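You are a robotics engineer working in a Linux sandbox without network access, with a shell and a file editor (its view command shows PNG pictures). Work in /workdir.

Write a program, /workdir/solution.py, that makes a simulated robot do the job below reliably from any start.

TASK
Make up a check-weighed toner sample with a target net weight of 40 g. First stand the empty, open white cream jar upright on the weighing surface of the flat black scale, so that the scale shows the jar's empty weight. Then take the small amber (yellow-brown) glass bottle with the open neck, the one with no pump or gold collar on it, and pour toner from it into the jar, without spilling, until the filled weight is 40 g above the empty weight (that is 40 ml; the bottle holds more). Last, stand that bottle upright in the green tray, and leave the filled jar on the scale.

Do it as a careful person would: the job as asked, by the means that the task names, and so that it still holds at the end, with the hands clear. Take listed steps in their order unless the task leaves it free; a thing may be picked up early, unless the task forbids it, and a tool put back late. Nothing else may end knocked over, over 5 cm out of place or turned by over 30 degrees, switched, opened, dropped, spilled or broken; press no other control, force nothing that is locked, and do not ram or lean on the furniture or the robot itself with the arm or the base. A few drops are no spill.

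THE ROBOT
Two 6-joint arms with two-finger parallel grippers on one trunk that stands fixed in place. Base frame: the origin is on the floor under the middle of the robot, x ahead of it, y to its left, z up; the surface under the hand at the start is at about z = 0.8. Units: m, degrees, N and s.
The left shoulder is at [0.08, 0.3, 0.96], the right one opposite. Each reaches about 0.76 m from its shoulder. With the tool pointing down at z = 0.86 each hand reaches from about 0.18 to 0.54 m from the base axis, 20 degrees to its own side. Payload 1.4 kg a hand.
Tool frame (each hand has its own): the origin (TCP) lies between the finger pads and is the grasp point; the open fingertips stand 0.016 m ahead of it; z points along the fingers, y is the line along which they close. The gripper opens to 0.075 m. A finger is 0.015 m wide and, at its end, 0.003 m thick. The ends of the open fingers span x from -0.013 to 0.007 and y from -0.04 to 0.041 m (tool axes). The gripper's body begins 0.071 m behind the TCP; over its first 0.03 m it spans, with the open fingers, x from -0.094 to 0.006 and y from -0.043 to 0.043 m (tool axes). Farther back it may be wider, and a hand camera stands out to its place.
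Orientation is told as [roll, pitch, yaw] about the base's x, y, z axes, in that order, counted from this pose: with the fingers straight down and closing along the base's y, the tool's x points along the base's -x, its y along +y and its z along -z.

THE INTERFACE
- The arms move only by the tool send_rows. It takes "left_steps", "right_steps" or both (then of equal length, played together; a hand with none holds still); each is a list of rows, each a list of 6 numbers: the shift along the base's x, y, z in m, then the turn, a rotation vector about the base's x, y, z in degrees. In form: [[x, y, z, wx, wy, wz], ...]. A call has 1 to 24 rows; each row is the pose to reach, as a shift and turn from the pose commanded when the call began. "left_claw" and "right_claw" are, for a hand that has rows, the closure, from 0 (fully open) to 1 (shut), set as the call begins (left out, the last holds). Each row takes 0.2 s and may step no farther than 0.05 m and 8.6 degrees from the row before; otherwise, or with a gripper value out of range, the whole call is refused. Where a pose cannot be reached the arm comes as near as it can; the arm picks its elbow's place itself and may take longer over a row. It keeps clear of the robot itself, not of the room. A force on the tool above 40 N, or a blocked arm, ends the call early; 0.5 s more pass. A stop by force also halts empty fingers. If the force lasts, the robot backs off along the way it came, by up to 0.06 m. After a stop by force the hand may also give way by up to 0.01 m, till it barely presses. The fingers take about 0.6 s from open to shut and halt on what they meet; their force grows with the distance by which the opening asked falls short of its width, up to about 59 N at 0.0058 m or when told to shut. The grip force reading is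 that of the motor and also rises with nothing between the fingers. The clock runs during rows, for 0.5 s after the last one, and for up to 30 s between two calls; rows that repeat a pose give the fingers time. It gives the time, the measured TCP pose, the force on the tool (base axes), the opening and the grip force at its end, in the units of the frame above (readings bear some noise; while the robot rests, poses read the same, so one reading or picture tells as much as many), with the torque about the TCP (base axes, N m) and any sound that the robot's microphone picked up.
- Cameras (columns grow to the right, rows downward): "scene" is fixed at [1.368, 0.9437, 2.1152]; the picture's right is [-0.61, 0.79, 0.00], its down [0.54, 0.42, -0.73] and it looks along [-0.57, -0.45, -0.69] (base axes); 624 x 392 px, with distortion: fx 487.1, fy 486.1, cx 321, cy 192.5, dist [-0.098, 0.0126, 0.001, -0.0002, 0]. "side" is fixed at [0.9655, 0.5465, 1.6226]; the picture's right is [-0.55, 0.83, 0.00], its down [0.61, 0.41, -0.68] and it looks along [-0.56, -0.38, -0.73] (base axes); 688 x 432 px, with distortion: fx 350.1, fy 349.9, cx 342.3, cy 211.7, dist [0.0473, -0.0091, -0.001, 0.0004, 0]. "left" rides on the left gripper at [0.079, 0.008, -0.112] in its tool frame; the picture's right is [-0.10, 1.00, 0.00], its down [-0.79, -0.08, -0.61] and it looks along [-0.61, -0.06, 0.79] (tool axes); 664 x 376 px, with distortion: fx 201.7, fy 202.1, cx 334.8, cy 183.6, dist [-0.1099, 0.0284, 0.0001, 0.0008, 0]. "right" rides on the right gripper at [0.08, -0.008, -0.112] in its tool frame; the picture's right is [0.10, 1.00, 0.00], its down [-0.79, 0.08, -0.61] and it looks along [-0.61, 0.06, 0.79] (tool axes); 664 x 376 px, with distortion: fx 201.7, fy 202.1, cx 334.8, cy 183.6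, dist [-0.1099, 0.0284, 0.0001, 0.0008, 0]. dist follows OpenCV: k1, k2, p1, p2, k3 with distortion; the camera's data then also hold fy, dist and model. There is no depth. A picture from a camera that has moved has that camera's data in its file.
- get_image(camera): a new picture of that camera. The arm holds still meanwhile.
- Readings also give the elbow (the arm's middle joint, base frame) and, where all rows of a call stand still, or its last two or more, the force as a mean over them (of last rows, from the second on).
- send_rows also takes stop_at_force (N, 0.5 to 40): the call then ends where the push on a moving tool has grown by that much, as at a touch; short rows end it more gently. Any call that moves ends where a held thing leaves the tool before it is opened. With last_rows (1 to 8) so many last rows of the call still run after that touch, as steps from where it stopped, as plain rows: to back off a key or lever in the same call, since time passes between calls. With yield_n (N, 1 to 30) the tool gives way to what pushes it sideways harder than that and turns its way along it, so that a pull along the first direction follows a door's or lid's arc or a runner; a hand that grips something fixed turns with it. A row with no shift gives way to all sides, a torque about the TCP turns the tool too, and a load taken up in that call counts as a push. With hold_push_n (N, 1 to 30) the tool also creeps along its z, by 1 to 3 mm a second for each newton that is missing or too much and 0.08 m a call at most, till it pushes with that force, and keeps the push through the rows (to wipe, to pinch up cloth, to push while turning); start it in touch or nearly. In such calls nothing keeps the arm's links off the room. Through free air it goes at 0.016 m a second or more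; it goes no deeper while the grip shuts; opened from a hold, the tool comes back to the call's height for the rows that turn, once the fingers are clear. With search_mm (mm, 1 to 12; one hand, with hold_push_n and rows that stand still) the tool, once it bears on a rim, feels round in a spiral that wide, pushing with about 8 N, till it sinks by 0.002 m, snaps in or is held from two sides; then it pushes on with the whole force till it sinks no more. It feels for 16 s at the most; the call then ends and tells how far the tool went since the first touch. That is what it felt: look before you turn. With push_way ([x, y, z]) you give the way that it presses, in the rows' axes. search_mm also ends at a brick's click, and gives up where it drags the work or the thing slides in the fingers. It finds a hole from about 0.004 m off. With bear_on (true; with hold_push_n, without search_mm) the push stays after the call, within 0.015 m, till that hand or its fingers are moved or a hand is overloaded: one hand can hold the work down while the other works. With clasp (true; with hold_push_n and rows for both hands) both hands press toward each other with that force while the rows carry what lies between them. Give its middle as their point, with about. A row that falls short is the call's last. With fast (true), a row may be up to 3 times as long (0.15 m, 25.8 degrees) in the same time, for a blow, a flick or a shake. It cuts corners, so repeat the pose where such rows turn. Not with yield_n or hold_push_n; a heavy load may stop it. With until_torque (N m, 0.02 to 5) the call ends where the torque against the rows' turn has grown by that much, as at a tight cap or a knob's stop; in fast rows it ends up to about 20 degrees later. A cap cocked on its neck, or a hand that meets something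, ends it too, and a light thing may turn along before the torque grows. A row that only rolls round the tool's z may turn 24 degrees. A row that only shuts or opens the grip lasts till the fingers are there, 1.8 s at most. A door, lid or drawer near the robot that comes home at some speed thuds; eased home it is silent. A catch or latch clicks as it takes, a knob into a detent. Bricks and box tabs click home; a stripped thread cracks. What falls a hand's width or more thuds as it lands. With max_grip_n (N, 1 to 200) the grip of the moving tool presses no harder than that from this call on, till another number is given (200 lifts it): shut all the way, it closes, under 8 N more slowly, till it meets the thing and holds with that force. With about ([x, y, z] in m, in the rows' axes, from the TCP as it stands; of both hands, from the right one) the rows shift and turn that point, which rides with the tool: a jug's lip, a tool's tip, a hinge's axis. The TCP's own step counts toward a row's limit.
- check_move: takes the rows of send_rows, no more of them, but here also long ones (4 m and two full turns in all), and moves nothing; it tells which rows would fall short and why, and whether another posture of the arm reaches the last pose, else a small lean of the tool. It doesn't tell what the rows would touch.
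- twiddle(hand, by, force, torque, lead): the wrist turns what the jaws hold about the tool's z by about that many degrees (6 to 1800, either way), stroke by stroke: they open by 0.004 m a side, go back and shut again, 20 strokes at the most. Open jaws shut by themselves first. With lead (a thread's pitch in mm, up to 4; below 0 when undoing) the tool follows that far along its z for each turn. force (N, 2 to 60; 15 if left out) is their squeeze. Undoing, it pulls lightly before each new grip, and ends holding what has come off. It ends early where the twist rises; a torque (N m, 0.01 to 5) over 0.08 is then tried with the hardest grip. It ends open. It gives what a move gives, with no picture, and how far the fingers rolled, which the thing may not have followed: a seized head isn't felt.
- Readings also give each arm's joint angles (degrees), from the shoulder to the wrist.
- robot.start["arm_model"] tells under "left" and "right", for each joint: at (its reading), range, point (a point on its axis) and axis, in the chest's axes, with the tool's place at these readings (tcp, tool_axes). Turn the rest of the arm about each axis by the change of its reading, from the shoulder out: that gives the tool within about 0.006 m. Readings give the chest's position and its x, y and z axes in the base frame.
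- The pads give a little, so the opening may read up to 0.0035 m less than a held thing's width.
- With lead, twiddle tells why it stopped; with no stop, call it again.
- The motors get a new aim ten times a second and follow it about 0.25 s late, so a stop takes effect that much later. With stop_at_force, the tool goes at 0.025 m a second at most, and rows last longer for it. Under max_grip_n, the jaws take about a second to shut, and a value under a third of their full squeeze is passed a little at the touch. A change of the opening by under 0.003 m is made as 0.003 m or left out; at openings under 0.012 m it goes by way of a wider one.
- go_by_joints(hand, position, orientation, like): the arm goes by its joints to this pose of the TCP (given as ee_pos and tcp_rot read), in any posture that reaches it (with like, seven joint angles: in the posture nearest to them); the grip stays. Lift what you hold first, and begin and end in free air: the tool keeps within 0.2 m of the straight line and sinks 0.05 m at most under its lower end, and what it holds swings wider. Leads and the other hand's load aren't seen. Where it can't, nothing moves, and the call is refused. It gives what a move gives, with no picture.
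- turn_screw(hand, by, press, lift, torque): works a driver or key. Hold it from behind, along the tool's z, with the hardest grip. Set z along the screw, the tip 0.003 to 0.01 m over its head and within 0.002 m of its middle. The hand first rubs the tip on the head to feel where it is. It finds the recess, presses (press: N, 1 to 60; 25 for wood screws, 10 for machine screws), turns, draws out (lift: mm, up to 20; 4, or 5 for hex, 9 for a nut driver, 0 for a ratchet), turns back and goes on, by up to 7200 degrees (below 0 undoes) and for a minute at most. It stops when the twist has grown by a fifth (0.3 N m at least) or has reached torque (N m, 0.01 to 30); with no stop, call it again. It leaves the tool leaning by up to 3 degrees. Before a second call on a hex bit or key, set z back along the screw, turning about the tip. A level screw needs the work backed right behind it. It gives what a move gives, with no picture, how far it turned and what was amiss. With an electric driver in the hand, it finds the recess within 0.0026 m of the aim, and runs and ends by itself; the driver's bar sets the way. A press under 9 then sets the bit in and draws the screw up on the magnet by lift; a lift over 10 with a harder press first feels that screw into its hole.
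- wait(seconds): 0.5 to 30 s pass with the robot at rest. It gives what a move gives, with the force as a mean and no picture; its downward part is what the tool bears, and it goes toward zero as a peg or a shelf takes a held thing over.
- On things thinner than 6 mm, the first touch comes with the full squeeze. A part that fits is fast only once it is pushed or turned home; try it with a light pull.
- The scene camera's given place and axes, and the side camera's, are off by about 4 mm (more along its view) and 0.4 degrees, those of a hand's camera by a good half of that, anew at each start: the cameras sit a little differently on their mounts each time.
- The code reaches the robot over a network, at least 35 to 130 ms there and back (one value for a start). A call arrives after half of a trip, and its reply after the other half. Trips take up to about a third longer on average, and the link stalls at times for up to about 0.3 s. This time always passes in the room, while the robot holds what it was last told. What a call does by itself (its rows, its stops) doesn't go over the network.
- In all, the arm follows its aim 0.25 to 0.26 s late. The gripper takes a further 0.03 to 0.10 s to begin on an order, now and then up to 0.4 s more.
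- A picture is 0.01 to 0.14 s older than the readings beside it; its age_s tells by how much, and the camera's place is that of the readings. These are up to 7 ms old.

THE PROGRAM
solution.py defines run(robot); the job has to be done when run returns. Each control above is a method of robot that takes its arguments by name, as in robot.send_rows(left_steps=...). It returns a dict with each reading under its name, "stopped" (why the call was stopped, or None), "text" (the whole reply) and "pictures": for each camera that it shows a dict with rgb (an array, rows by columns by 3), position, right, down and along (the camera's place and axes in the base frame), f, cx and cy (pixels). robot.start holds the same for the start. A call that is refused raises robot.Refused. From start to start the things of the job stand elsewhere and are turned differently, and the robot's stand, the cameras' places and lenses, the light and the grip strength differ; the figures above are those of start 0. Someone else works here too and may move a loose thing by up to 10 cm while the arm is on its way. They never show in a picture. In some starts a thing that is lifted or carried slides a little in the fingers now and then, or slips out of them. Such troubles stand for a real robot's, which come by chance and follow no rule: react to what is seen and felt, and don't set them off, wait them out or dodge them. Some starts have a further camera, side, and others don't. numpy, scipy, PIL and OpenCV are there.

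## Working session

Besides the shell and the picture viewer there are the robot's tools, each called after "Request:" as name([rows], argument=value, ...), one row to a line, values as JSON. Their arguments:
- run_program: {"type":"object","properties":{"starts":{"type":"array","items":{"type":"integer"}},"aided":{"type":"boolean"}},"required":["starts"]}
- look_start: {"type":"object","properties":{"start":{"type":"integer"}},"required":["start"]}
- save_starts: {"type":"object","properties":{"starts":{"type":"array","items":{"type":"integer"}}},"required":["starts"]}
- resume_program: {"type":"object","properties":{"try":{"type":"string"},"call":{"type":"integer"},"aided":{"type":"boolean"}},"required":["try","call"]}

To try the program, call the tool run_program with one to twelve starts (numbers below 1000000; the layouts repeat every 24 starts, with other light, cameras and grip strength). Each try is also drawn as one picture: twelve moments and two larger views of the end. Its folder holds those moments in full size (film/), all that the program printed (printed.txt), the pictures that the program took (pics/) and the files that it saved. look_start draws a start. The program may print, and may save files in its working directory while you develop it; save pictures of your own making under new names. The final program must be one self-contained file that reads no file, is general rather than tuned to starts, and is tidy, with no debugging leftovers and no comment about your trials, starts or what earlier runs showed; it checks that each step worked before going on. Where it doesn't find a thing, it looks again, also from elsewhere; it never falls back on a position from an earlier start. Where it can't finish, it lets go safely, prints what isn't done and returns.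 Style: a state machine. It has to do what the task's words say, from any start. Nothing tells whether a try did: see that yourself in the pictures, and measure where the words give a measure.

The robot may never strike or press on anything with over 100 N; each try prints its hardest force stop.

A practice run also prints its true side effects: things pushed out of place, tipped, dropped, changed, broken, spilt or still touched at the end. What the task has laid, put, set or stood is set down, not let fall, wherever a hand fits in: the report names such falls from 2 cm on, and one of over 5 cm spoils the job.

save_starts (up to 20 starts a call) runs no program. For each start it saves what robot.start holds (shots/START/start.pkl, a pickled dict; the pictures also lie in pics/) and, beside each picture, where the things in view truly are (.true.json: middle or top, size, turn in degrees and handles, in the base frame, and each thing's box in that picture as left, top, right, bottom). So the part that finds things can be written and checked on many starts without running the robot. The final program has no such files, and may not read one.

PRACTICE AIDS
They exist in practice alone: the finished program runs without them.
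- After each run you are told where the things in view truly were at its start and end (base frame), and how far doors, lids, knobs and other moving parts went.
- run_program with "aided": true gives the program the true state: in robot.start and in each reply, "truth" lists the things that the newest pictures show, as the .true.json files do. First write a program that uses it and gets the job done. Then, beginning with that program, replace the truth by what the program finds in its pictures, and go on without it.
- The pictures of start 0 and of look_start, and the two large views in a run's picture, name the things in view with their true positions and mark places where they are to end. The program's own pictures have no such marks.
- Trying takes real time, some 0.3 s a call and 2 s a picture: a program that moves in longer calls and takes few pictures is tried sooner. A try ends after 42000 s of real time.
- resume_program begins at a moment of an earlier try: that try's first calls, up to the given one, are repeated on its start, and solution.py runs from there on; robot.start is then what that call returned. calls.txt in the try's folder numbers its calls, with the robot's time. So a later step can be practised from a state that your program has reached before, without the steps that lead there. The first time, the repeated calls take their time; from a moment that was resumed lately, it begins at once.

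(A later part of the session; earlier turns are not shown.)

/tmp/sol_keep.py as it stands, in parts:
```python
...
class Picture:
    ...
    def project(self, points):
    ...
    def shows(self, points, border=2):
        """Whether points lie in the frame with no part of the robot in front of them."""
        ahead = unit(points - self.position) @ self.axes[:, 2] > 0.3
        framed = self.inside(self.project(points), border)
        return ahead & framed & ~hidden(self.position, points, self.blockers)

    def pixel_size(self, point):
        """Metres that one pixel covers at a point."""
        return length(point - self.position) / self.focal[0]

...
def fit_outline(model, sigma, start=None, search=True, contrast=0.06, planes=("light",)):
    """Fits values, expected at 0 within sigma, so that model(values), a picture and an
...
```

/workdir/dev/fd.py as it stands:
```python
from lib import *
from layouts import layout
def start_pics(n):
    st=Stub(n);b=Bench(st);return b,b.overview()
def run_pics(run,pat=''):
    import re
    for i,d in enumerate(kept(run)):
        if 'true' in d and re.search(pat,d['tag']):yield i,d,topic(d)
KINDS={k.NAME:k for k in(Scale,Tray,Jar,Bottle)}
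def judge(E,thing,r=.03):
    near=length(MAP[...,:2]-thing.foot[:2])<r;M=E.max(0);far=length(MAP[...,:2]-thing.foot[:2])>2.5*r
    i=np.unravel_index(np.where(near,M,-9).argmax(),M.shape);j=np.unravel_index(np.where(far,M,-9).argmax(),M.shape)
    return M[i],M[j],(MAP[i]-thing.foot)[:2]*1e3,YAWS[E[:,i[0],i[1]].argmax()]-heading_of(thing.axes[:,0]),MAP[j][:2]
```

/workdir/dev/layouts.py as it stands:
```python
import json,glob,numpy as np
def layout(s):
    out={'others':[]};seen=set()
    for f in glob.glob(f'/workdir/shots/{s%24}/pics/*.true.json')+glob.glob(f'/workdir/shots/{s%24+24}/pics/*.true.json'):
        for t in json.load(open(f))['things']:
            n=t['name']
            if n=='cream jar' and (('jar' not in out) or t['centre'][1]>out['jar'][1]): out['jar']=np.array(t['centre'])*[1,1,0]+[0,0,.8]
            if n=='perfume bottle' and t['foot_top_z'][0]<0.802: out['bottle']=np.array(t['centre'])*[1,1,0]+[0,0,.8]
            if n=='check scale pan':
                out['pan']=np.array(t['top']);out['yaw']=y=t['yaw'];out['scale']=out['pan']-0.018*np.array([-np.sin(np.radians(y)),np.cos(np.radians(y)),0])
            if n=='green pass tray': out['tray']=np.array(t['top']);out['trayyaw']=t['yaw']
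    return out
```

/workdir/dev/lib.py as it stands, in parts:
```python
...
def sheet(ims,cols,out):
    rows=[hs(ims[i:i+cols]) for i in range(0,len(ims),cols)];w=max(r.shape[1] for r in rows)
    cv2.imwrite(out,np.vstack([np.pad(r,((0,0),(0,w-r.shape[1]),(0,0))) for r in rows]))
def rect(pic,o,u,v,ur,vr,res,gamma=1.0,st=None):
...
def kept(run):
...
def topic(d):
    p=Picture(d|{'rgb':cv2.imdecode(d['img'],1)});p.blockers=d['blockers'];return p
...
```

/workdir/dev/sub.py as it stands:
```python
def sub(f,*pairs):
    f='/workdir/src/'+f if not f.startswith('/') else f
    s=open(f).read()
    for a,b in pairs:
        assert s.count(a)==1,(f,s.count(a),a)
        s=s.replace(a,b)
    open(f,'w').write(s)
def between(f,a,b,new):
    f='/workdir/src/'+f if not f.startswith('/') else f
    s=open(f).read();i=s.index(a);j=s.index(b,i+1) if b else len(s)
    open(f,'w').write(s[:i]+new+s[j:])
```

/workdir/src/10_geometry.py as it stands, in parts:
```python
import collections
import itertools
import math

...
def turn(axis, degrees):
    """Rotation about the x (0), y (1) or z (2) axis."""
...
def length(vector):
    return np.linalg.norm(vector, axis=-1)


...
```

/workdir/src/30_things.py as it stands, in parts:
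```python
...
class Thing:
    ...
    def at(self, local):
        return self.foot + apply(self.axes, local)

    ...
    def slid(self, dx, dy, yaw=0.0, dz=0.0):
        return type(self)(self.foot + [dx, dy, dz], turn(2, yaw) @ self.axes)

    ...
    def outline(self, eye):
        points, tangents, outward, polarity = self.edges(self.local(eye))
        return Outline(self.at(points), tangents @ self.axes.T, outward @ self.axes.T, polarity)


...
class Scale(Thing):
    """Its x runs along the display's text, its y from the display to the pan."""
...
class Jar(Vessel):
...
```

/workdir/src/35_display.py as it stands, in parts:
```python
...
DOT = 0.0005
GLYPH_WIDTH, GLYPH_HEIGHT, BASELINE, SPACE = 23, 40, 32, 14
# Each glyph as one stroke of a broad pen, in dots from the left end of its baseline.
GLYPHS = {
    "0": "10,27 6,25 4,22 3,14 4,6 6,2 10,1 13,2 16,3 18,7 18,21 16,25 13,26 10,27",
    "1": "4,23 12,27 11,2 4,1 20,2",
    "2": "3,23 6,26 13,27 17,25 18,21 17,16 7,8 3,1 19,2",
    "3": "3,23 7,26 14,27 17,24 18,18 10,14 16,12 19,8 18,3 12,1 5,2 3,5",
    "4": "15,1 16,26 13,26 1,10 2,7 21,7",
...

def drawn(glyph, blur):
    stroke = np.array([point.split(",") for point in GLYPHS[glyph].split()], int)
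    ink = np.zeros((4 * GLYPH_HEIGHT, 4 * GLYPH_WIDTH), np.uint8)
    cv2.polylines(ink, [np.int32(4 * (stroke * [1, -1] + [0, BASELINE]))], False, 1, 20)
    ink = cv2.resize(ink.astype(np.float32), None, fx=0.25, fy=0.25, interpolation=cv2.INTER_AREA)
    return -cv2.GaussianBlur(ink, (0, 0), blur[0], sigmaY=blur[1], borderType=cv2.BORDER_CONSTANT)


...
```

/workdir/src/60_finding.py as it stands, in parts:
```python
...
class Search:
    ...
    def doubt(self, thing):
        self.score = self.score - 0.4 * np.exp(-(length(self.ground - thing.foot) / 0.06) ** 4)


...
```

View /workdir/view/a.png

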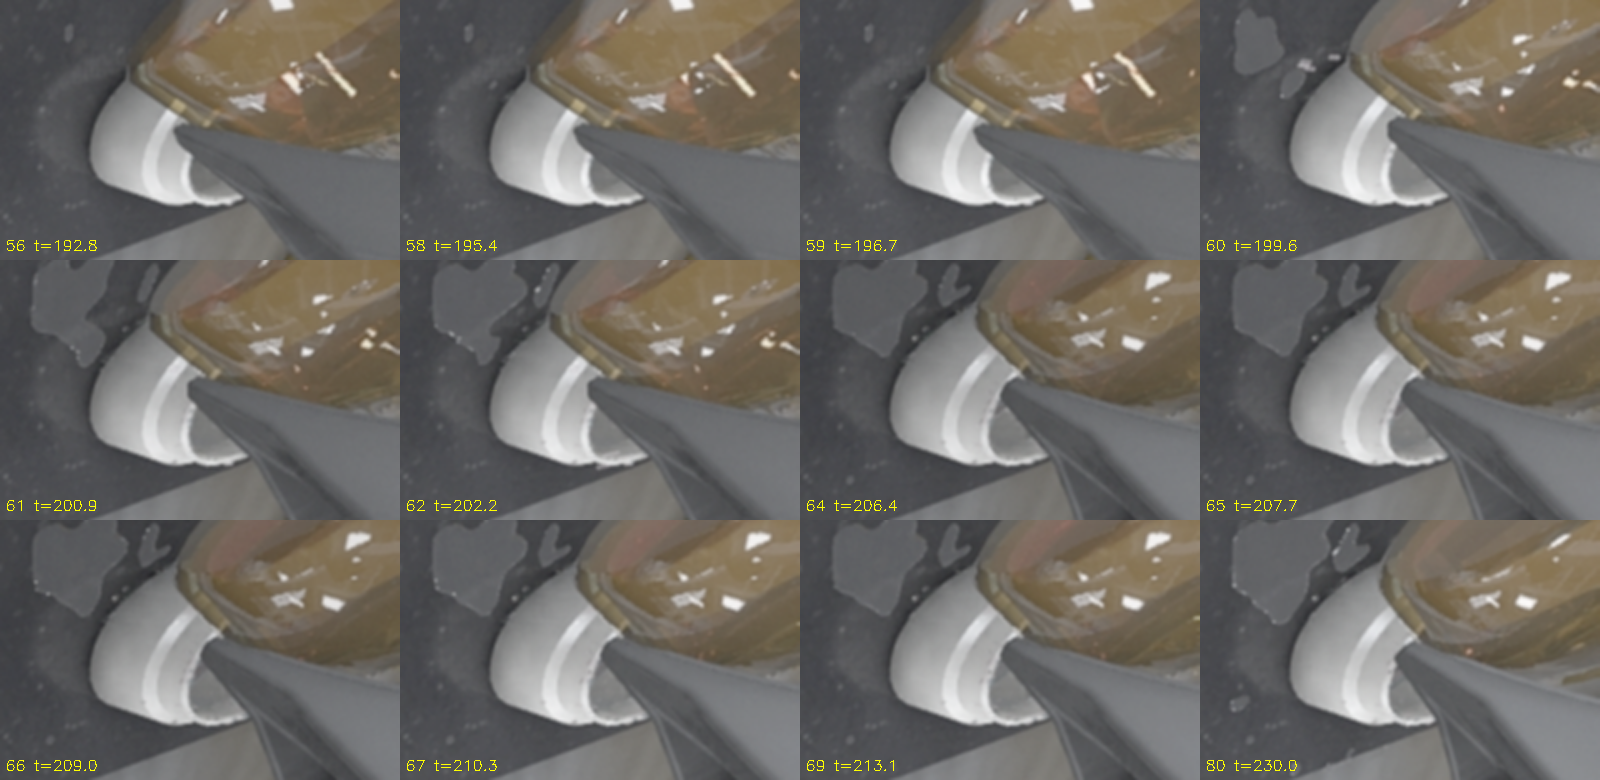

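```bash
cd /workdir/dev && cat > g7.py <<'EOF'
from fd import *
K=kept('011_start8');d=K[60];p=topic(d);jar=Jar(*d['true']['jar']);R=turn(2,304)
ims=[]
for i in (60,61,69,len(K)-1):
    p=topic(K[i]);ims.append(rect(p,jar.foot,R[:,0],R[:,1],(-.11,.05),(-.06,.06),.0004,.6,.02))
for i,d in enumerate(K):
    if i>82 and d['hand'] in('scene','side') and len(ims)<6:ims.append(rect(topic(d),jar.foot,R[:,0],R[:,1],(-.11,.05),(-.06,.06),.0004,.6,.02))
del ims[3]
sheet(ims[:4],4,'../view/a.png')
print([t for t in K[60]['truth'] if t['name']=='perfume bottle'][0], K[60]['held'][0][2:4])
EOF
python g7.py
```

```text
{'name': 'perfume bottle', 'centre': [0.373, 0.003, 0.911], 'size': [0.044, 0.044, 0.088], 'yaw': 18.0, 'tilt': 82, 'foot_top_z': [0.875, 0.946]} (array([0.3511, 0.0348, 0.9012]), array([[ 0.0629,  0.8318,  0.5515],
       [-0.0964,  0.5551, -0.8262],
       [-0.9933, -0.0012,  0.1151]]))
```

View /workdir/view/a.png

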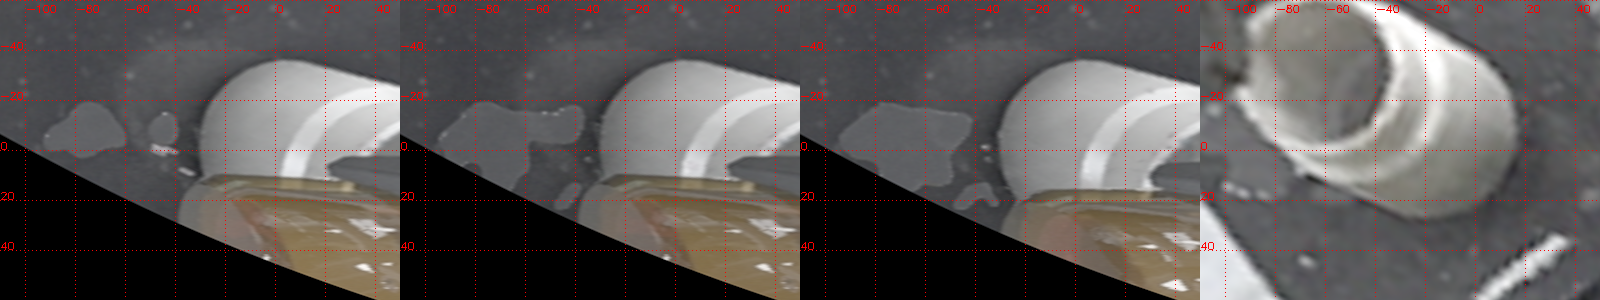

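```bash
cd /workdir/dev; cp /tmp/disp.pkl disp.pkl; python - <<'EOF'
from sub import *
between('35_display.py','def drawn',None,'''@functools.cache
def drawn(glyph):
    if glyph == " ":
        return np.zeros((GLYPH_HEIGHT, SPACE), np.float32)
    stroke = np.array([point.split(",") for point in GLYPHS[glyph].split()], int)
    ink = np.zeros((4 * GLYPH_HEIGHT, 4 * GLYPH_WIDTH), np.uint8)
    cv2.polylines(ink, [np.int32(4 * (stroke * [1, -1] + [0, BASELINE]))], False, 1, 20)
    return cv2.resize(ink.astype(np.float32), None, fx=0.25, fy=0.25, interpolation=cv2.INTER_AREA)


def lettering(grams, blur):
    """How the middle of the display looks when it shows these grams."""
    ink = np.hstack([drawn(glyph) for glyph in f"{grams} g"])
    margin = (TEXT_WIDTH - ink.shape[1]) / 2
    ink = np.pad(ink, ((0, 0), (math.floor(margin), math.ceil(margin))))
    return -cv2.GaussianBlur(ink, (0, 0), blur[0], sigmaY=blur[1], borderType=cv2.BORDER_CONSTANT)[2:-4]


def read_display(picture, scale):
    """The grams that the display shows, or None where the picture leaves any doubt."""
    display, eye = scale.display, picture.position
    if picture.pixel_size(display.foot) > 0.002 or not picture.shows(display.at(display.TEXT)).all():
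        return None
    fit = fit_outline(lambda values: (picture, display.slid(*values).outline(eye)), [0.004, 0.004, 1.0])
    x, y = np.meshgrid(np.arange(-60, 60) + 0.5, np.arange(24, -24, -1) - 0.5)
    pixels = picture.project(display.slid(*fit.values).at(np.stack([x, y, 0 * x], -1) * DOT))
    face = cv2.remap(picture.rgb.mean(2), pixels.astype(np.float32), None, cv2.INTER_CUBIC)
    pixel = np.array([1 / length(np.diff(pixels, axis=axis)).mean() for axis in (1, 0)])

    def likeness(image, pattern):
        return cv2.matchTemplate(image, pattern, cv2.TM_CCOEFF_NORMED).max()

    blur = 0.65
    for _ in range(2):
        patterns = [lettering(grams, blur * pixel) for grams in range(300)]
        scores = np.array([likeness(face, pattern) for pattern in patterns])
        best, *rivals = np.argsort(-scores)[:8]
        blur = max(np.arange(0.3, 1.3, 0.1), key=lambda blur: likeness(face, lettering(best, blur * pixel)))
    # The lead over a rival is 1 for a perfect picture of the best, and 0 halfway between the two.
    lead = min((scores[best] - scores[i]) / (1 - likeness(patterns[best], patterns[i])) for i in rivals)
    read_display.note = (int(best), round(float(scores[best]), 2), round(float(lead), 2), round(float(blur), 1), round(float(pixel.mean() * .5), 1), round(float(fit.support), 2))  #DEV
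    return int(best) if scores[best] > 0.85 and lead > 0.3 else None


''')
sub('35_display.py',("BASELINE, SPACE = 23, 40, 32, 14","BASELINE, SPACE, TEXT_WIDTH = 23, 40, 32, 14, 108"))
sub('10_geometry.py',("import collections\n","import collections\nimport functools\n"))
EOF
cat > g4.py <<'EOF'
from fd import *
import time
D=pickle.load(open('disp.pkl','rb'));t=time.time();ok=0;seq=[];rat=[]
for e in D:
    read_display.note=None
    p=topic(e['d']);p.blockers=np.zeros((0,4))
    v=read_display(p,Scale(e['foot'],e['axes']))
    if e['v']<0:seq.append('-' if v is None else str(v))
    elif v!=e['v']:print(e['run'],e['tag'],e['v'],v,read_display.note)
    else:ok+=1;rat+=[read_display.note[1:]]
print(ok,' '.join(seq),(time.time()-t)/len(D));print(np.percentile(rat,[0,10,50,90,100],axis=0))
for run in sys.argv[1:]:
    out=[]
    for i,d,p in run_pics(run,'read'):
        read_display.note=None;v=read_display(p,Scale(*d['believed']['scale']))
        if read_display.note:out.append(f"{i}:{'' if v is not None else '?'}{read_display.note[0]}/{read_display.note[1]}/{read_display.note[2]}")
    print(run,' '.join(out))
EOF
python g4.py 011_start1
```

```text
009_start11 cal 0 None (0, 0.63, 0.08, 0.4, 1.5, 0.45)
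009_start11 cal 0 None (0, 0.39, 0.06, 0.3, 1.3, 0.69)
009_start11 cal 0 None None
009_start11 cal 0 None None
009_start11 pour 88.5 a 64 None (74, 0.51, 0.05, 0.9, 1.1, 0.79)
009_start11 pour 88.5 b 66 None (76, 0.48, 0.03, 0.9, 1.1, 0.79)
009_start11 pour 88.5 c 66 None (76, 0.49, 0.03, 0.8, 1.1, 0.79)
009_start11 pour 90.0 a 65 None (35, 0.59, 0.01, 0.7, 1.1, 0.81)
009_start11 pour 90.0 b 65 None (35, 0.59, 0.02, 0.7, 1.1, 0.81)
009_start11 pour 90.0 c 66 None (36, 0.59, 0.03, 0.7, 1.1, 0.81)
009_start11 pour 91.5 a 67 None (37, 0.69, 0.1, 0.8, 1.2, 0.83)
009_start11 pour 91.5 b 68 None (38, 0.7, 0.13, 0.7, 1.2, 0.83)
009_start11 pour 91.5 c 68 None (38, 0.71, 0.14, 0.7, 1.2, 0.83)
009_start11 pour 93.0 a 68 None (38, 0.77, 0.03, 0.7, 1.2, 0.86)
009_start11 pour 93.0 b 71 None (71, 0.79, 0.56, 0.8, 1.2, 0.86)
009_start11 pour 93.0 c 71 None (71, 0.79, 0.54, 0.8, 1.2, 0.86)
009_start11 pour 94.5 a 71 None (71, 0.84, 0.61, 0.8, 1.2, 0.9)
009_start11 pour 94.5 b 73 None (73, 0.85, 0.61, 0.8, 1.2, 0.9)
009_start11 pour 99.0 c 80 None (80, 0.93, 0.28, 0.6, 1.2, 1.0)
010_start11 reader 80.0 a 48 None (48, 0.94, 0.27, 0.8, 1.1, 1.0)
010_start11 reader end 68 None (68, 0.93, 0.3, 0.8, 1.1, 1.0)
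006_start13 cal 0 None (7, 0.66, 0.45, 1.2, 1.4, 0.69)
006_start13 cal 0 None (0, 0.46, 0.11, 0.4, 1.3, 0.69)
006_start13 cal 0 None None
006_start13 cal 0 None (0, 0.82, 0.66, 0.4, 1.2, 0.62)
008_start14 cal 0 None (0, 0.66, 0.32, 0.4, 1.4, 0.74)
008_start14 display jar 40 0 (0, 0.97, 0.87, 0.4, 1.3, 1.0)
009_start2 cal 0 None (0, 0.84, 0.62, 0.4, 1.3, 0.83)
009_start2 cal 0 None None
009_start2 cal 0 None (0, 0.82, 0.67, 0.4, 1.2, 0.57)
77 40 40 - - - - - - - - - 40 - - - - - - - - - - - - 40 - - - - - - - - - - - - - - - - - - - - - - - - - - - - - - 68 40 40 40 40 40 40 40 40 40 40 40 40 40 40 40 40 40 40 40 40 40 40 40 40 40 40 40 40 40 40 40 40 40 40 40 40 40 40 40 40 40 40 40 40 40 40 40 40 40 40 40 40 40 40 40 40 40 40 40 40 40 40 40 40 0 0 0 0 0 0 0 0 0 0 0 0 0 0 0 0 0 0 0 0 0 0 0 0 0 0 0 0 0 0 0 0 0 0 0 0 0 0 0 0 0 0 0 0 0 0 0 0 0 0 0 0 0 0 0 0 0 0 0 0 0 0 0 0 0 0 0 0 0 0 0 0 0 40 40 - - - - - - - - - 40 - - - - - - - - - - - - 40 - - - - - - - - - - - - 40 - - - - - - - - - - - - 40 - - - - - - - - - - - - 40 - - - - - - - - - - - - 40 40 40 40 40 40 40 40 40 40 40 40 40 40 40 40 40 40 40 40 40 40 40 0.30270679074720036
[[0.85  0.32  0.4   0.9   0.57 ]
 [0.916 0.486 0.5   1.    0.9  ]
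 [0.95  0.7   0.6   1.2   1.   ]
 [0.98  0.85  0.8   1.3   1.   ]
 [0.98  0.93  0.9   1.8   1.   ]]
011_start1 41:40/0.96/0.84 42:40/0.96/0.84 43:40/0.96/0.85 44:40/0.96/0.83 45:40/0.96/0.84 54:40/0.97/0.83 56:40/0.98/0.7 57:40/0.98/0.73 58:40/0.98/0.73 59:40/0.97/0.65 60:40/0.98/0.71 61:40/0.98/0.71 62:50/0.96/0.77 64:50/0.96/0.57 70:49/0.97/0.83 71:49/0.97/0.78 73:49/0.97/0.8 74:49/0.97/0.78 75:49/0.97/0.73 76:49/0.97/0.71 77:49/0.97/0.72 78:49/0.97/0.67 79:53/0.97/0.78 80:53/0.97/0.83 81:?68/0.96/0.04 83:70/0.96/0.79 84:70/0.97/0.83 85:76/0.97/0.83 86:76/0.97/0.82 87:74/0.96/0.67 88:74/0.95/0.65 89:75/0.95/0.83 90:75/0.96/0.93 91:?78/0.97/0.19 93:79/0.97/0.64 94:80/0.97/0.84 96:80/0.97/0.82 102:80/0.96/0.67 103:80/0.97/0.68 104:90/0.96/0.57 105:80/0.94/0.45 106:90/0.93/0.5 108:90/0.93/0.38 109:80/0.97/0.81 110:90/0.93/0.44 111:80/0.97/0.81 112:90/0.93/0.35 113:80/0.97/0.82
```

```bash
cd /workdir/dev && sed -i 's/^    blur = 0.65$/    blur = 0.65\n    read_display.face = face, pixel  #DEV/' ../src/35_display.py && cat > g8.py <<'EOF'
from fd import *
def nm(a):return cv2.resize(np.repeat(cv2.normalize(a,None,0,255,cv2.NORM_MINMAX).astype(np.uint8)[...,None],3,2),None,fx=1.6,fy=1.6)
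K=kept('011_start1');ims=[];t=[]
for i,v in ((81,68),(91,78),(102,80),(104,80),(106,80),(108,80),(109,80)):
    read_display(topic(K[i]),Scale(*K[i]['believed']['scale']));f,px=read_display.face;ims.append(nm(f));t.append(nm(np.pad(lettering(v,read_display.note[3]*px),((7,7),(6,6)))));print(i,read_display.note)
K=kept('011_start8');read_display(topic(K[82]),Scale(*K[82]['believed']['scale']));f,px=read_display.face;ims.append(nm(f));t.append(nm(np.pad(lettering(80,read_display.note[3]*px),((7,7),(6,6)))));print(read_display.note)
sheet(ims+t,8,'../view/a.png')
EOF
python g8.py
```

```text
81 (68, 0.96, 0.04, 0.9, 1.9, 0.93)
91 (78, 0.97, 0.19, 1.0, 1.9, 0.93)
102 (80, 0.96, 0.67, 1.0, 1.9, 0.98)
104 (90, 0.96, 0.57, 1.0, 2.3, 1.0)
106 (90, 0.93, 0.5, 1.2, 1.6, 1.0)
108 (90, 0.93, 0.38, 1.2, 1.6, 1.0)
109 (80, 0.97, 0.81, 0.7, 1.3, 1.0)
(80, 0.96, 0.79, 0.5, 1.2, 1.0)
```

View /workdir/view/a.png

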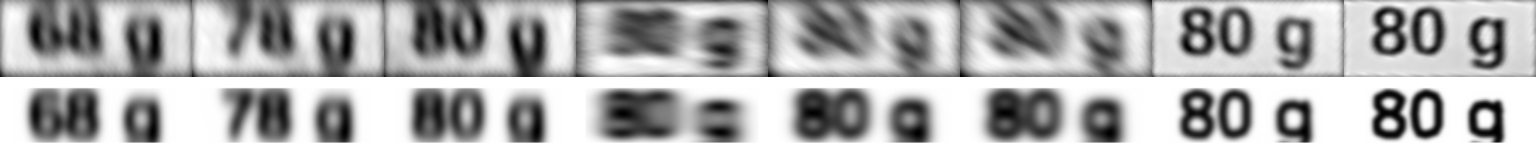

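```bash
cd /workdir/dev && python - <<'EOF'
from sub import *
between('35_display.py','def lettering',None,'''def lettering(grams, smear):
    """How the middle of the display looks when it shows these grams just under its dark frame."""
    ink = np.hstack([drawn(glyph) for glyph in f"{grams} g"])
    margin = (TEXT_WIDTH - ink.shape[1]) / 2
    ink = np.pad(ink, ((0, 2), (math.floor(margin), math.ceil(margin))))
    ink[0] = 1.0
    return -cv2.filter2D(ink, -1, smear / smear.sum(), borderType=cv2.BORDER_REPLICATE)[3:]


def likeness(image, pattern):
    return cv2.matchTemplate(image, pattern, cv2.TM_CCOEFF_NORMED).max()


def read_display(picture, scale):
    """The grams that the display shows, or None where the picture leaves any doubt."""
    display, eye = scale.display, picture.position
    if picture.pixel_size(display.foot) > 0.002 or not picture.shows(display.at(display.TEXT)).all():
        return None
    fit = fit_outline(lambda values: (picture, display.slid(*values).outline(eye)), [0.004, 0.004, 1.0])
    x, y = np.meshgrid(np.arange(-58, 58) + 0.5, np.arange(25, -21, -1) - 0.5)
    pixels = picture.project(display.slid(*fit.values).at(np.stack([x, y, 0 * x], -1) * DOT))
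    face = cv2.remap(picture.rgb.mean(2), pixels.astype(np.float32), None, cv2.INTER_CUBIC)
    spread = ((pixels[11:36, 46:71] - pixels[23, 58]) ** 2).sum(-1)
    smears = [np.exp(-0.5 * spread / blur ** 2) for blur in (0.7, 0.4, 0.5, 0.6, 0.8, 0.95, 1.1)]

    shortlist = sorted(range(200), key=lambda grams: -likeness(face, lettering(grams, smears[0])))[:10]
    smear = max(smears, key=lambda smear: likeness(face, lettering(shortlist[0], smear)))
    patterns = [lettering(grams, smear) for grams in shortlist]
    scores = np.array([likeness(face, pattern) for pattern in patterns])
    best, *rivals = np.argsort(-scores)
    # The lead over a rival is 1 for a perfect picture of the best, and 0 halfway between the two.
    lead = min((scores[best] - scores[i]) / (1 - likeness(patterns[best], patterns[i])) for i in rivals)
    read_display.note = (shortlist[best], round(float(scores[best]), 2), round(float(lead), 2), round(float(scores[best] - scores[rivals[0]]), 4), round(float(smear.sum())))  #DEV
    return shortlist[best] if scores[best] > 0.85 and lead > 0.25 else None


''')
EOF
sed -i 's|{read_display.note\[2\]}")|{read_display.note[2]}/{read_display.note[3]}")|; s|print(ok,. ..join(seq),|print(ok,collections.Counter(seq),|; s|elif v!=e\[.v.\]:print|elif v!=e["v"]:(v is not None or read_display.note and read_display.note[1]>.78) and print|' g4.py; python g4.py 011_start1
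```

```text
009_start11 pour 93.0 b 71 None (71, 0.79, 0.57, 0.0617, 22)
009_start11 pour 93.0 c 71 None (71, 0.79, 0.54, 0.0592, 22)
009_start11 pour 94.5 a 71 None (71, 0.84, 0.59, 0.0664, 17)
009_start11 pour 94.5 b 73 None (73, 0.85, 0.6, 0.0403, 17)
008_start14 display jar 40 0 (0, 0.96, 0.81, 0.0535, 7)
009_start2 cal 0 None (0, 0.81, 0.56, 0.0424, 7)
80 Counter({'-': 120, '40': 98, '0': 73, '68': 1}) 0.24461764500553446
[[ 0.85    0.25    0.006   5.    ]
 [ 0.909   0.449   0.0162  9.    ]
 [ 0.95    0.705   0.0326 13.    ]
 [ 0.97    0.9     0.0571 24.    ]
 [ 0.98    0.93    0.0717 40.    ]]
011_start1 41:40/0.95/0.82/0.047 42:40/0.95/0.83/0.0475 43:40/0.95/0.83/0.0473 44:40/0.95/0.81/0.0463 45:40/0.95/0.82/0.0469 54:40/0.97/0.56/0.0265 56:40/0.97/0.49/0.0235 57:40/0.97/0.54/0.026 58:40/0.97/0.48/0.0227 59:40/0.96/0.44/0.0223 60:40/0.97/0.49/0.0234 61:40/0.97/0.5/0.0255 62:50/0.95/0.46/0.0171 64:50/0.95/0.38/0.0218 70:49/0.96/0.67/0.0156 71:49/0.95/0.51/0.013 73:49/0.95/0.41/0.0115 74:49/0.94/0.38/0.0107 75:49/0.94/0.35/0.0108 76:49/0.94/0.35/0.0112 77:49/0.94/0.36/0.0101 78:49/0.94/0.32/0.009 79:53/0.94/0.41/0.01 80:53/0.94/0.28/0.0061 81:?66/0.94/0.13/0.0016 83:70/0.94/0.34/0.0098 84:70/0.94/0.41/0.0119 85:76/0.94/0.59/0.0177 86:76/0.94/0.57/0.0168 87:74/0.94/0.61/0.0337 88:74/0.94/0.53/0.0267 89:75/0.94/0.52/0.0098 90:75/0.94/0.54/0.0102 91:?78/0.94/0.12/0.0016 93:79/0.95/0.37/0.0126 94:80/0.95/0.54/0.0115 96:80/0.95/0.43/0.0102 102:80/0.93/0.55/0.0146 103:80/0.97/0.57/0.0125 104:90/0.95/0.38/0.0118 105:80/0.93/0.43/0.0112 106:?80/0.94/0.06/0.0015 108:?80/0.94/0.16/0.0037 109:80/0.97/0.85/0.0262 110:?80/0.95/0.12/0.0028 111:80/0.97/0.84/0.0266 112:?80/0.95/0.18/0.0041 113:80/0.97/0.86/0.0256
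```

```bash
cd /workdir/dev && cat > g9.py <<'EOF'
from fd import *
S=[]
def grab(p,sc,v):
    display=sc.display;fit=fit_outline(lambda values:(p,display.slid(*values).outline(p.position)),[.004,.004,1.])
    x,y=np.meshgrid(np.arange(-58,58)+.5,np.arange(32,-28,-1)-.5);px=p.project(display.slid(*fit.values).at(np.stack([x,y,0*x],-1)*DOT))
    S.append((cv2.remap(p.rgb.mean(2),px.astype(np.float32),None,cv2.INTER_CUBIC),((px[18:43,46:71]-px[30,58])**2).sum(-1),v))
for e in pickle.load(open('disp.pkl','rb')):
    if e['v']>=0:
        p=topic(e['d']);p.blockers=np.zeros((0,4));sc=Scale(e['foot'],e['axes'])
        if read_display(p,sc)==e['v'] and read_display.note[1]>.9:grab(p,sc,e['v'])
for run in('011_start1','011_start8'):
    for i,d,p in run_pics(run,'read'):
        sc=Scale(*d['believed']['scale']);read_display.note=None;read_display(p,sc)
        if read_display.note:
            v=read_display.note[0]
            if run[-1]=='1':v={81:68,104:80}.get(i,v)
            grab(p,sc,v)
pickle.dump(S,open('faces.pkl','wb'));print(len(S),collections.Counter(''.join(str(s[2]) for s in S)))
EOF
python g9.py; cat > g10.py <<'EOF'
from fd import *
S=pickle.load(open('faces.pkl','rb'))
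def letter(grams,smear,frame,top,bot):
    ink=np.hstack([drawn(g) for g in f"{grams} g"]);m=(TEXT_WIDTH-ink.shape[1])/2
    ink=np.pad(ink,((5,4),(math.floor(m),math.ceil(m))))
    if frame is not None:ink[:6+frame]=1
    return -cv2.filter2D(ink,-1,smear/smear.sum(),borderType=cv2.BORDER_REPLICATE)[5+top:45+bot]
def test(*a,gamma=1):
    L=[];O=[];Sc=[]
    for f,sp,v in S[::2]:
        f=np.maximum(f,0)**gamma
        sm=max([np.exp(-.5*sp/b**2) for b in(.4,.5,.6,.7,.8,.95,1.1)],key=lambda s:likeness(f,letter(v,s,*a)))
        t=letter(v,sm,*a);m=cv2.matchTemplate(f,t,cv2.TM_CCOEFF_NORMED);O.append(np.array(np.unravel_index(m.argmax(),m.shape))-[a[1],0]);Sc.append(m.max())
        riv={v//10*10+k for k in range(10)}|{v%10+10*k for k in range(1,10)};riv.discard(v)
        L.append(min((m.max()-likeness(f,u))/(1-likeness(t,u)) for u in(letter(r,sm,*a) for r in riv)))
    print(a,gamma,np.percentile(L,[0,3,10,25,50]).round(2),round(np.mean(Sc),3),np.percentile(O,[0,50,100],axis=0).T.tolist())
for a in[(0,3,2),(None,2,-4),(None,3,2),(-2,3,2),(-2,3,-4),(-3,2,0),(-1,3,0),(-2,4,0)]:test(*a)
test(-2,3,0,gamma=2);test(-2,3,0,gamma=.6)
EOF
python g10.py
```

```text
158 Counter({'0': 79, '4': 55, '8': 44, '7': 38, '5': 21, '6': 17, '9': 14, '3': 9, '1': 7, '2': 7})
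(0, 3, 2) 1 [-0.01  0.17  0.36  0.49  0.69] 0.951 [[8.0, 9.0, 10.0], [4.0, 5.0, 5.0]]
(None, 2, -4) 1 [-0.08  0.2   0.45  0.67  0.73] 0.96 [[9.0, 9.0, 10.0], [4.0, 5.0, 6.0]]
(None, 3, 2) 1 [-0.09  0.09  0.45  0.65  0.72] 0.956 [[8.0, 9.0, 10.0], [4.0, 5.0, 5.0]]
(-2, 3, 2) 1 [-0.12  0.18  0.4   0.52  0.7 ] 0.955 [[8.0, 9.0, 10.0], [4.0, 5.0, 5.0]]
(-2, 3, -4) 1 [-0.05  0.27  0.45  0.58  0.71] 0.961 [[8.0, 9.0, 10.0], [4.0, 5.0, 5.0]]
(-3, 2, 0) 1 [-0.09  0.18  0.45  0.57  0.71] 0.96 [[8.0, 9.0, 10.0], [4.0, 5.0, 5.0]]
(-1, 3, 0) 1 [-0.11  0.19  0.39  0.52  0.7 ] 0.958 [[8.0, 9.0, 10.0], [4.0, 5.0, 5.0]]
(-2, 4, 0) 1 [-0.1   0.21  0.48  0.6   0.71] 0.96 [[9.0, 9.0, 10.0], [4.0, 5.0, 5.0]]
(-2, 3, 0) 2 [-0.23  0.29  0.4   0.55  0.71] 0.957 [[8.0, 9.0, 10.0], [4.0, 5.0, 5.0]]
(-2, 3, 0) 0.6 [-0.13  0.2   0.43  0.56  0.69] 0.955 [[8.0, 9.0, 10.0], [4.0, 5.0, 5.0]]
```

```bash
cd /workdir/dev && python - <<'EOF'
from sub import *
between('35_display.py','def lettering','def likeness','''def lettering(grams, smear):
    """How the middle of the display looks when it shows these grams."""
    ink = np.hstack([drawn(glyph) for glyph in f"{grams} g"])
    margin = (TEXT_WIDTH - ink.shape[1]) / 2
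    ink = np.pad(ink, ((0, 0), (math.floor(margin), math.ceil(margin))))
    return -cv2.filter2D(ink, -1, smear / smear.sum(), borderType=cv2.BORDER_CONSTANT)[2:-4]


''')
sub('35_display.py',("np.arange(25, -21, -1) - 0.5)","np.arange(24, -16, -1) - 0.5)"),("np.arange(-58, 58)","np.arange(-57, 58)"),
("    spread = ((pixels[11:36, 46:71] - pixels[23, 58]) ** 2).sum(-1)\n","    spread = ((pixels[8:33, 45:70] - pixels[20, 57]) ** 2).sum(-1)\n"),
("round(float(scores[best] - scores[rivals[0]]), 4), round(float(smear.sum())))","round(float(max(smear[0].max(), smear[:, 0].max())), 3), round(float(smear.sum())))"),
("    return shortlist[best] if scores[best] > 0.85 and lead > 0.25 else None","    sharp = max(smear[0].max(), smear[:, 0].max()) < 0.1\n    return shortlist[best] if sharp and scores[best] > 0.85 and lead > 0.25 else None"))
EOF
python g4.py 011_start1 | cut -c1-1500
```

```text
009_start11 pour 93.0 b 71 None (71, 0.79, 0.56, 0.0, 22)
009_start11 pour 93.0 c 71 None (71, 0.79, 0.54, 0.0, 22)
009_start11 pour 94.5 a 71 None (71, 0.84, 0.61, 0.0, 22)
009_start11 pour 94.5 b 73 None (73, 0.85, 0.61, 0.0, 22)
006_start13 cal 0 None (0, 0.82, 0.66, 0.0, 6)
008_start14 display jar 40 0 (0, 0.97, 0.89, 0.0, 7)
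009_start2 cal 0 None (0, 0.84, 0.62, 0.0, 7)
009_start2 cal 0 None (0, 0.82, 0.66, 0.0, 6)
80 Counter({'-': 120, '40': 98, '0': 73, '68': 1}) 0.23074985506540552
[[ 0.85   0.28   0.     5.   ]
 [ 0.919  0.466  0.     8.9  ]
 [ 0.96   0.71   0.    13.   ]
 [ 0.98   0.85   0.    24.   ]
 [ 0.98   0.93   0.    41.   ]]
011_start1 41:40/0.96/0.81/0.0 42:40/0.96/0.82/0.0 43:40/0.96/0.83/0.0 44:40/0.96/0.8/0.0 45:40/0.96/0.82/0.0 54:40/0.98/0.79/0.057 56:40/0.98/0.71/0.057 57:40/0.98/0.73/0.057 58:40/0.98/0.72/0.057 59:40/0.98/0.64/0.057 60:40/0.98/0.72/0.057 61:40/0.98/0.7/0.057 62:50/0.97/0.68/0.057 64:50/0.97/0.57/0.057 70:49/0.98/0.9/0.056 71:49/0.97/0.72/0.067 73:49/0.97/0.77/0.067 74:49/0.97/0.76/0.067 75:49/0.97/0.72/0.067 76:49/0.97/0.68/0.066 77:49/0.97/0.69/0.066 78:49/0.97/0.63/0.067 79:53/0.97/0.75/0.066 80:53/0.97/0.82/0.066 81:?66/0.97/0.08/0.066 83:70/0.97/0.78/0.066 84:70/0.97/0.84/0.066 85:76/0.98/0.86/0.066 86:76/0.97/0.86/0.066 87:74/0.96/0.67/0.066 88:74/0.96/0.66/0.066 89:75/0.96/0.85/0.066 90:75/0.96/0.95/0.066 91:?78/0.97/0.21/0.066 93:79/0.97/0.67/0.066 94:80/0.98/0.91/0.066 96:80/0.98/0.87/0.066 102:80/0.96/0.68/0.064 103:80/0.98/0.7/0.006 104:?90/0.96/0.47/0.223 105:?80/0.96/0.58/0.162 106:?80/0.96/0.03/0.104 108:?80/0.96/0.23/0.104 109:80/0.97/0.84/0.0 110:?90/0.96/0.06/0.104 111:80/0.97/0.83/0.0 112:?80/0.96/0.19/0.104 113:80/0.97/0.85/0.0
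```

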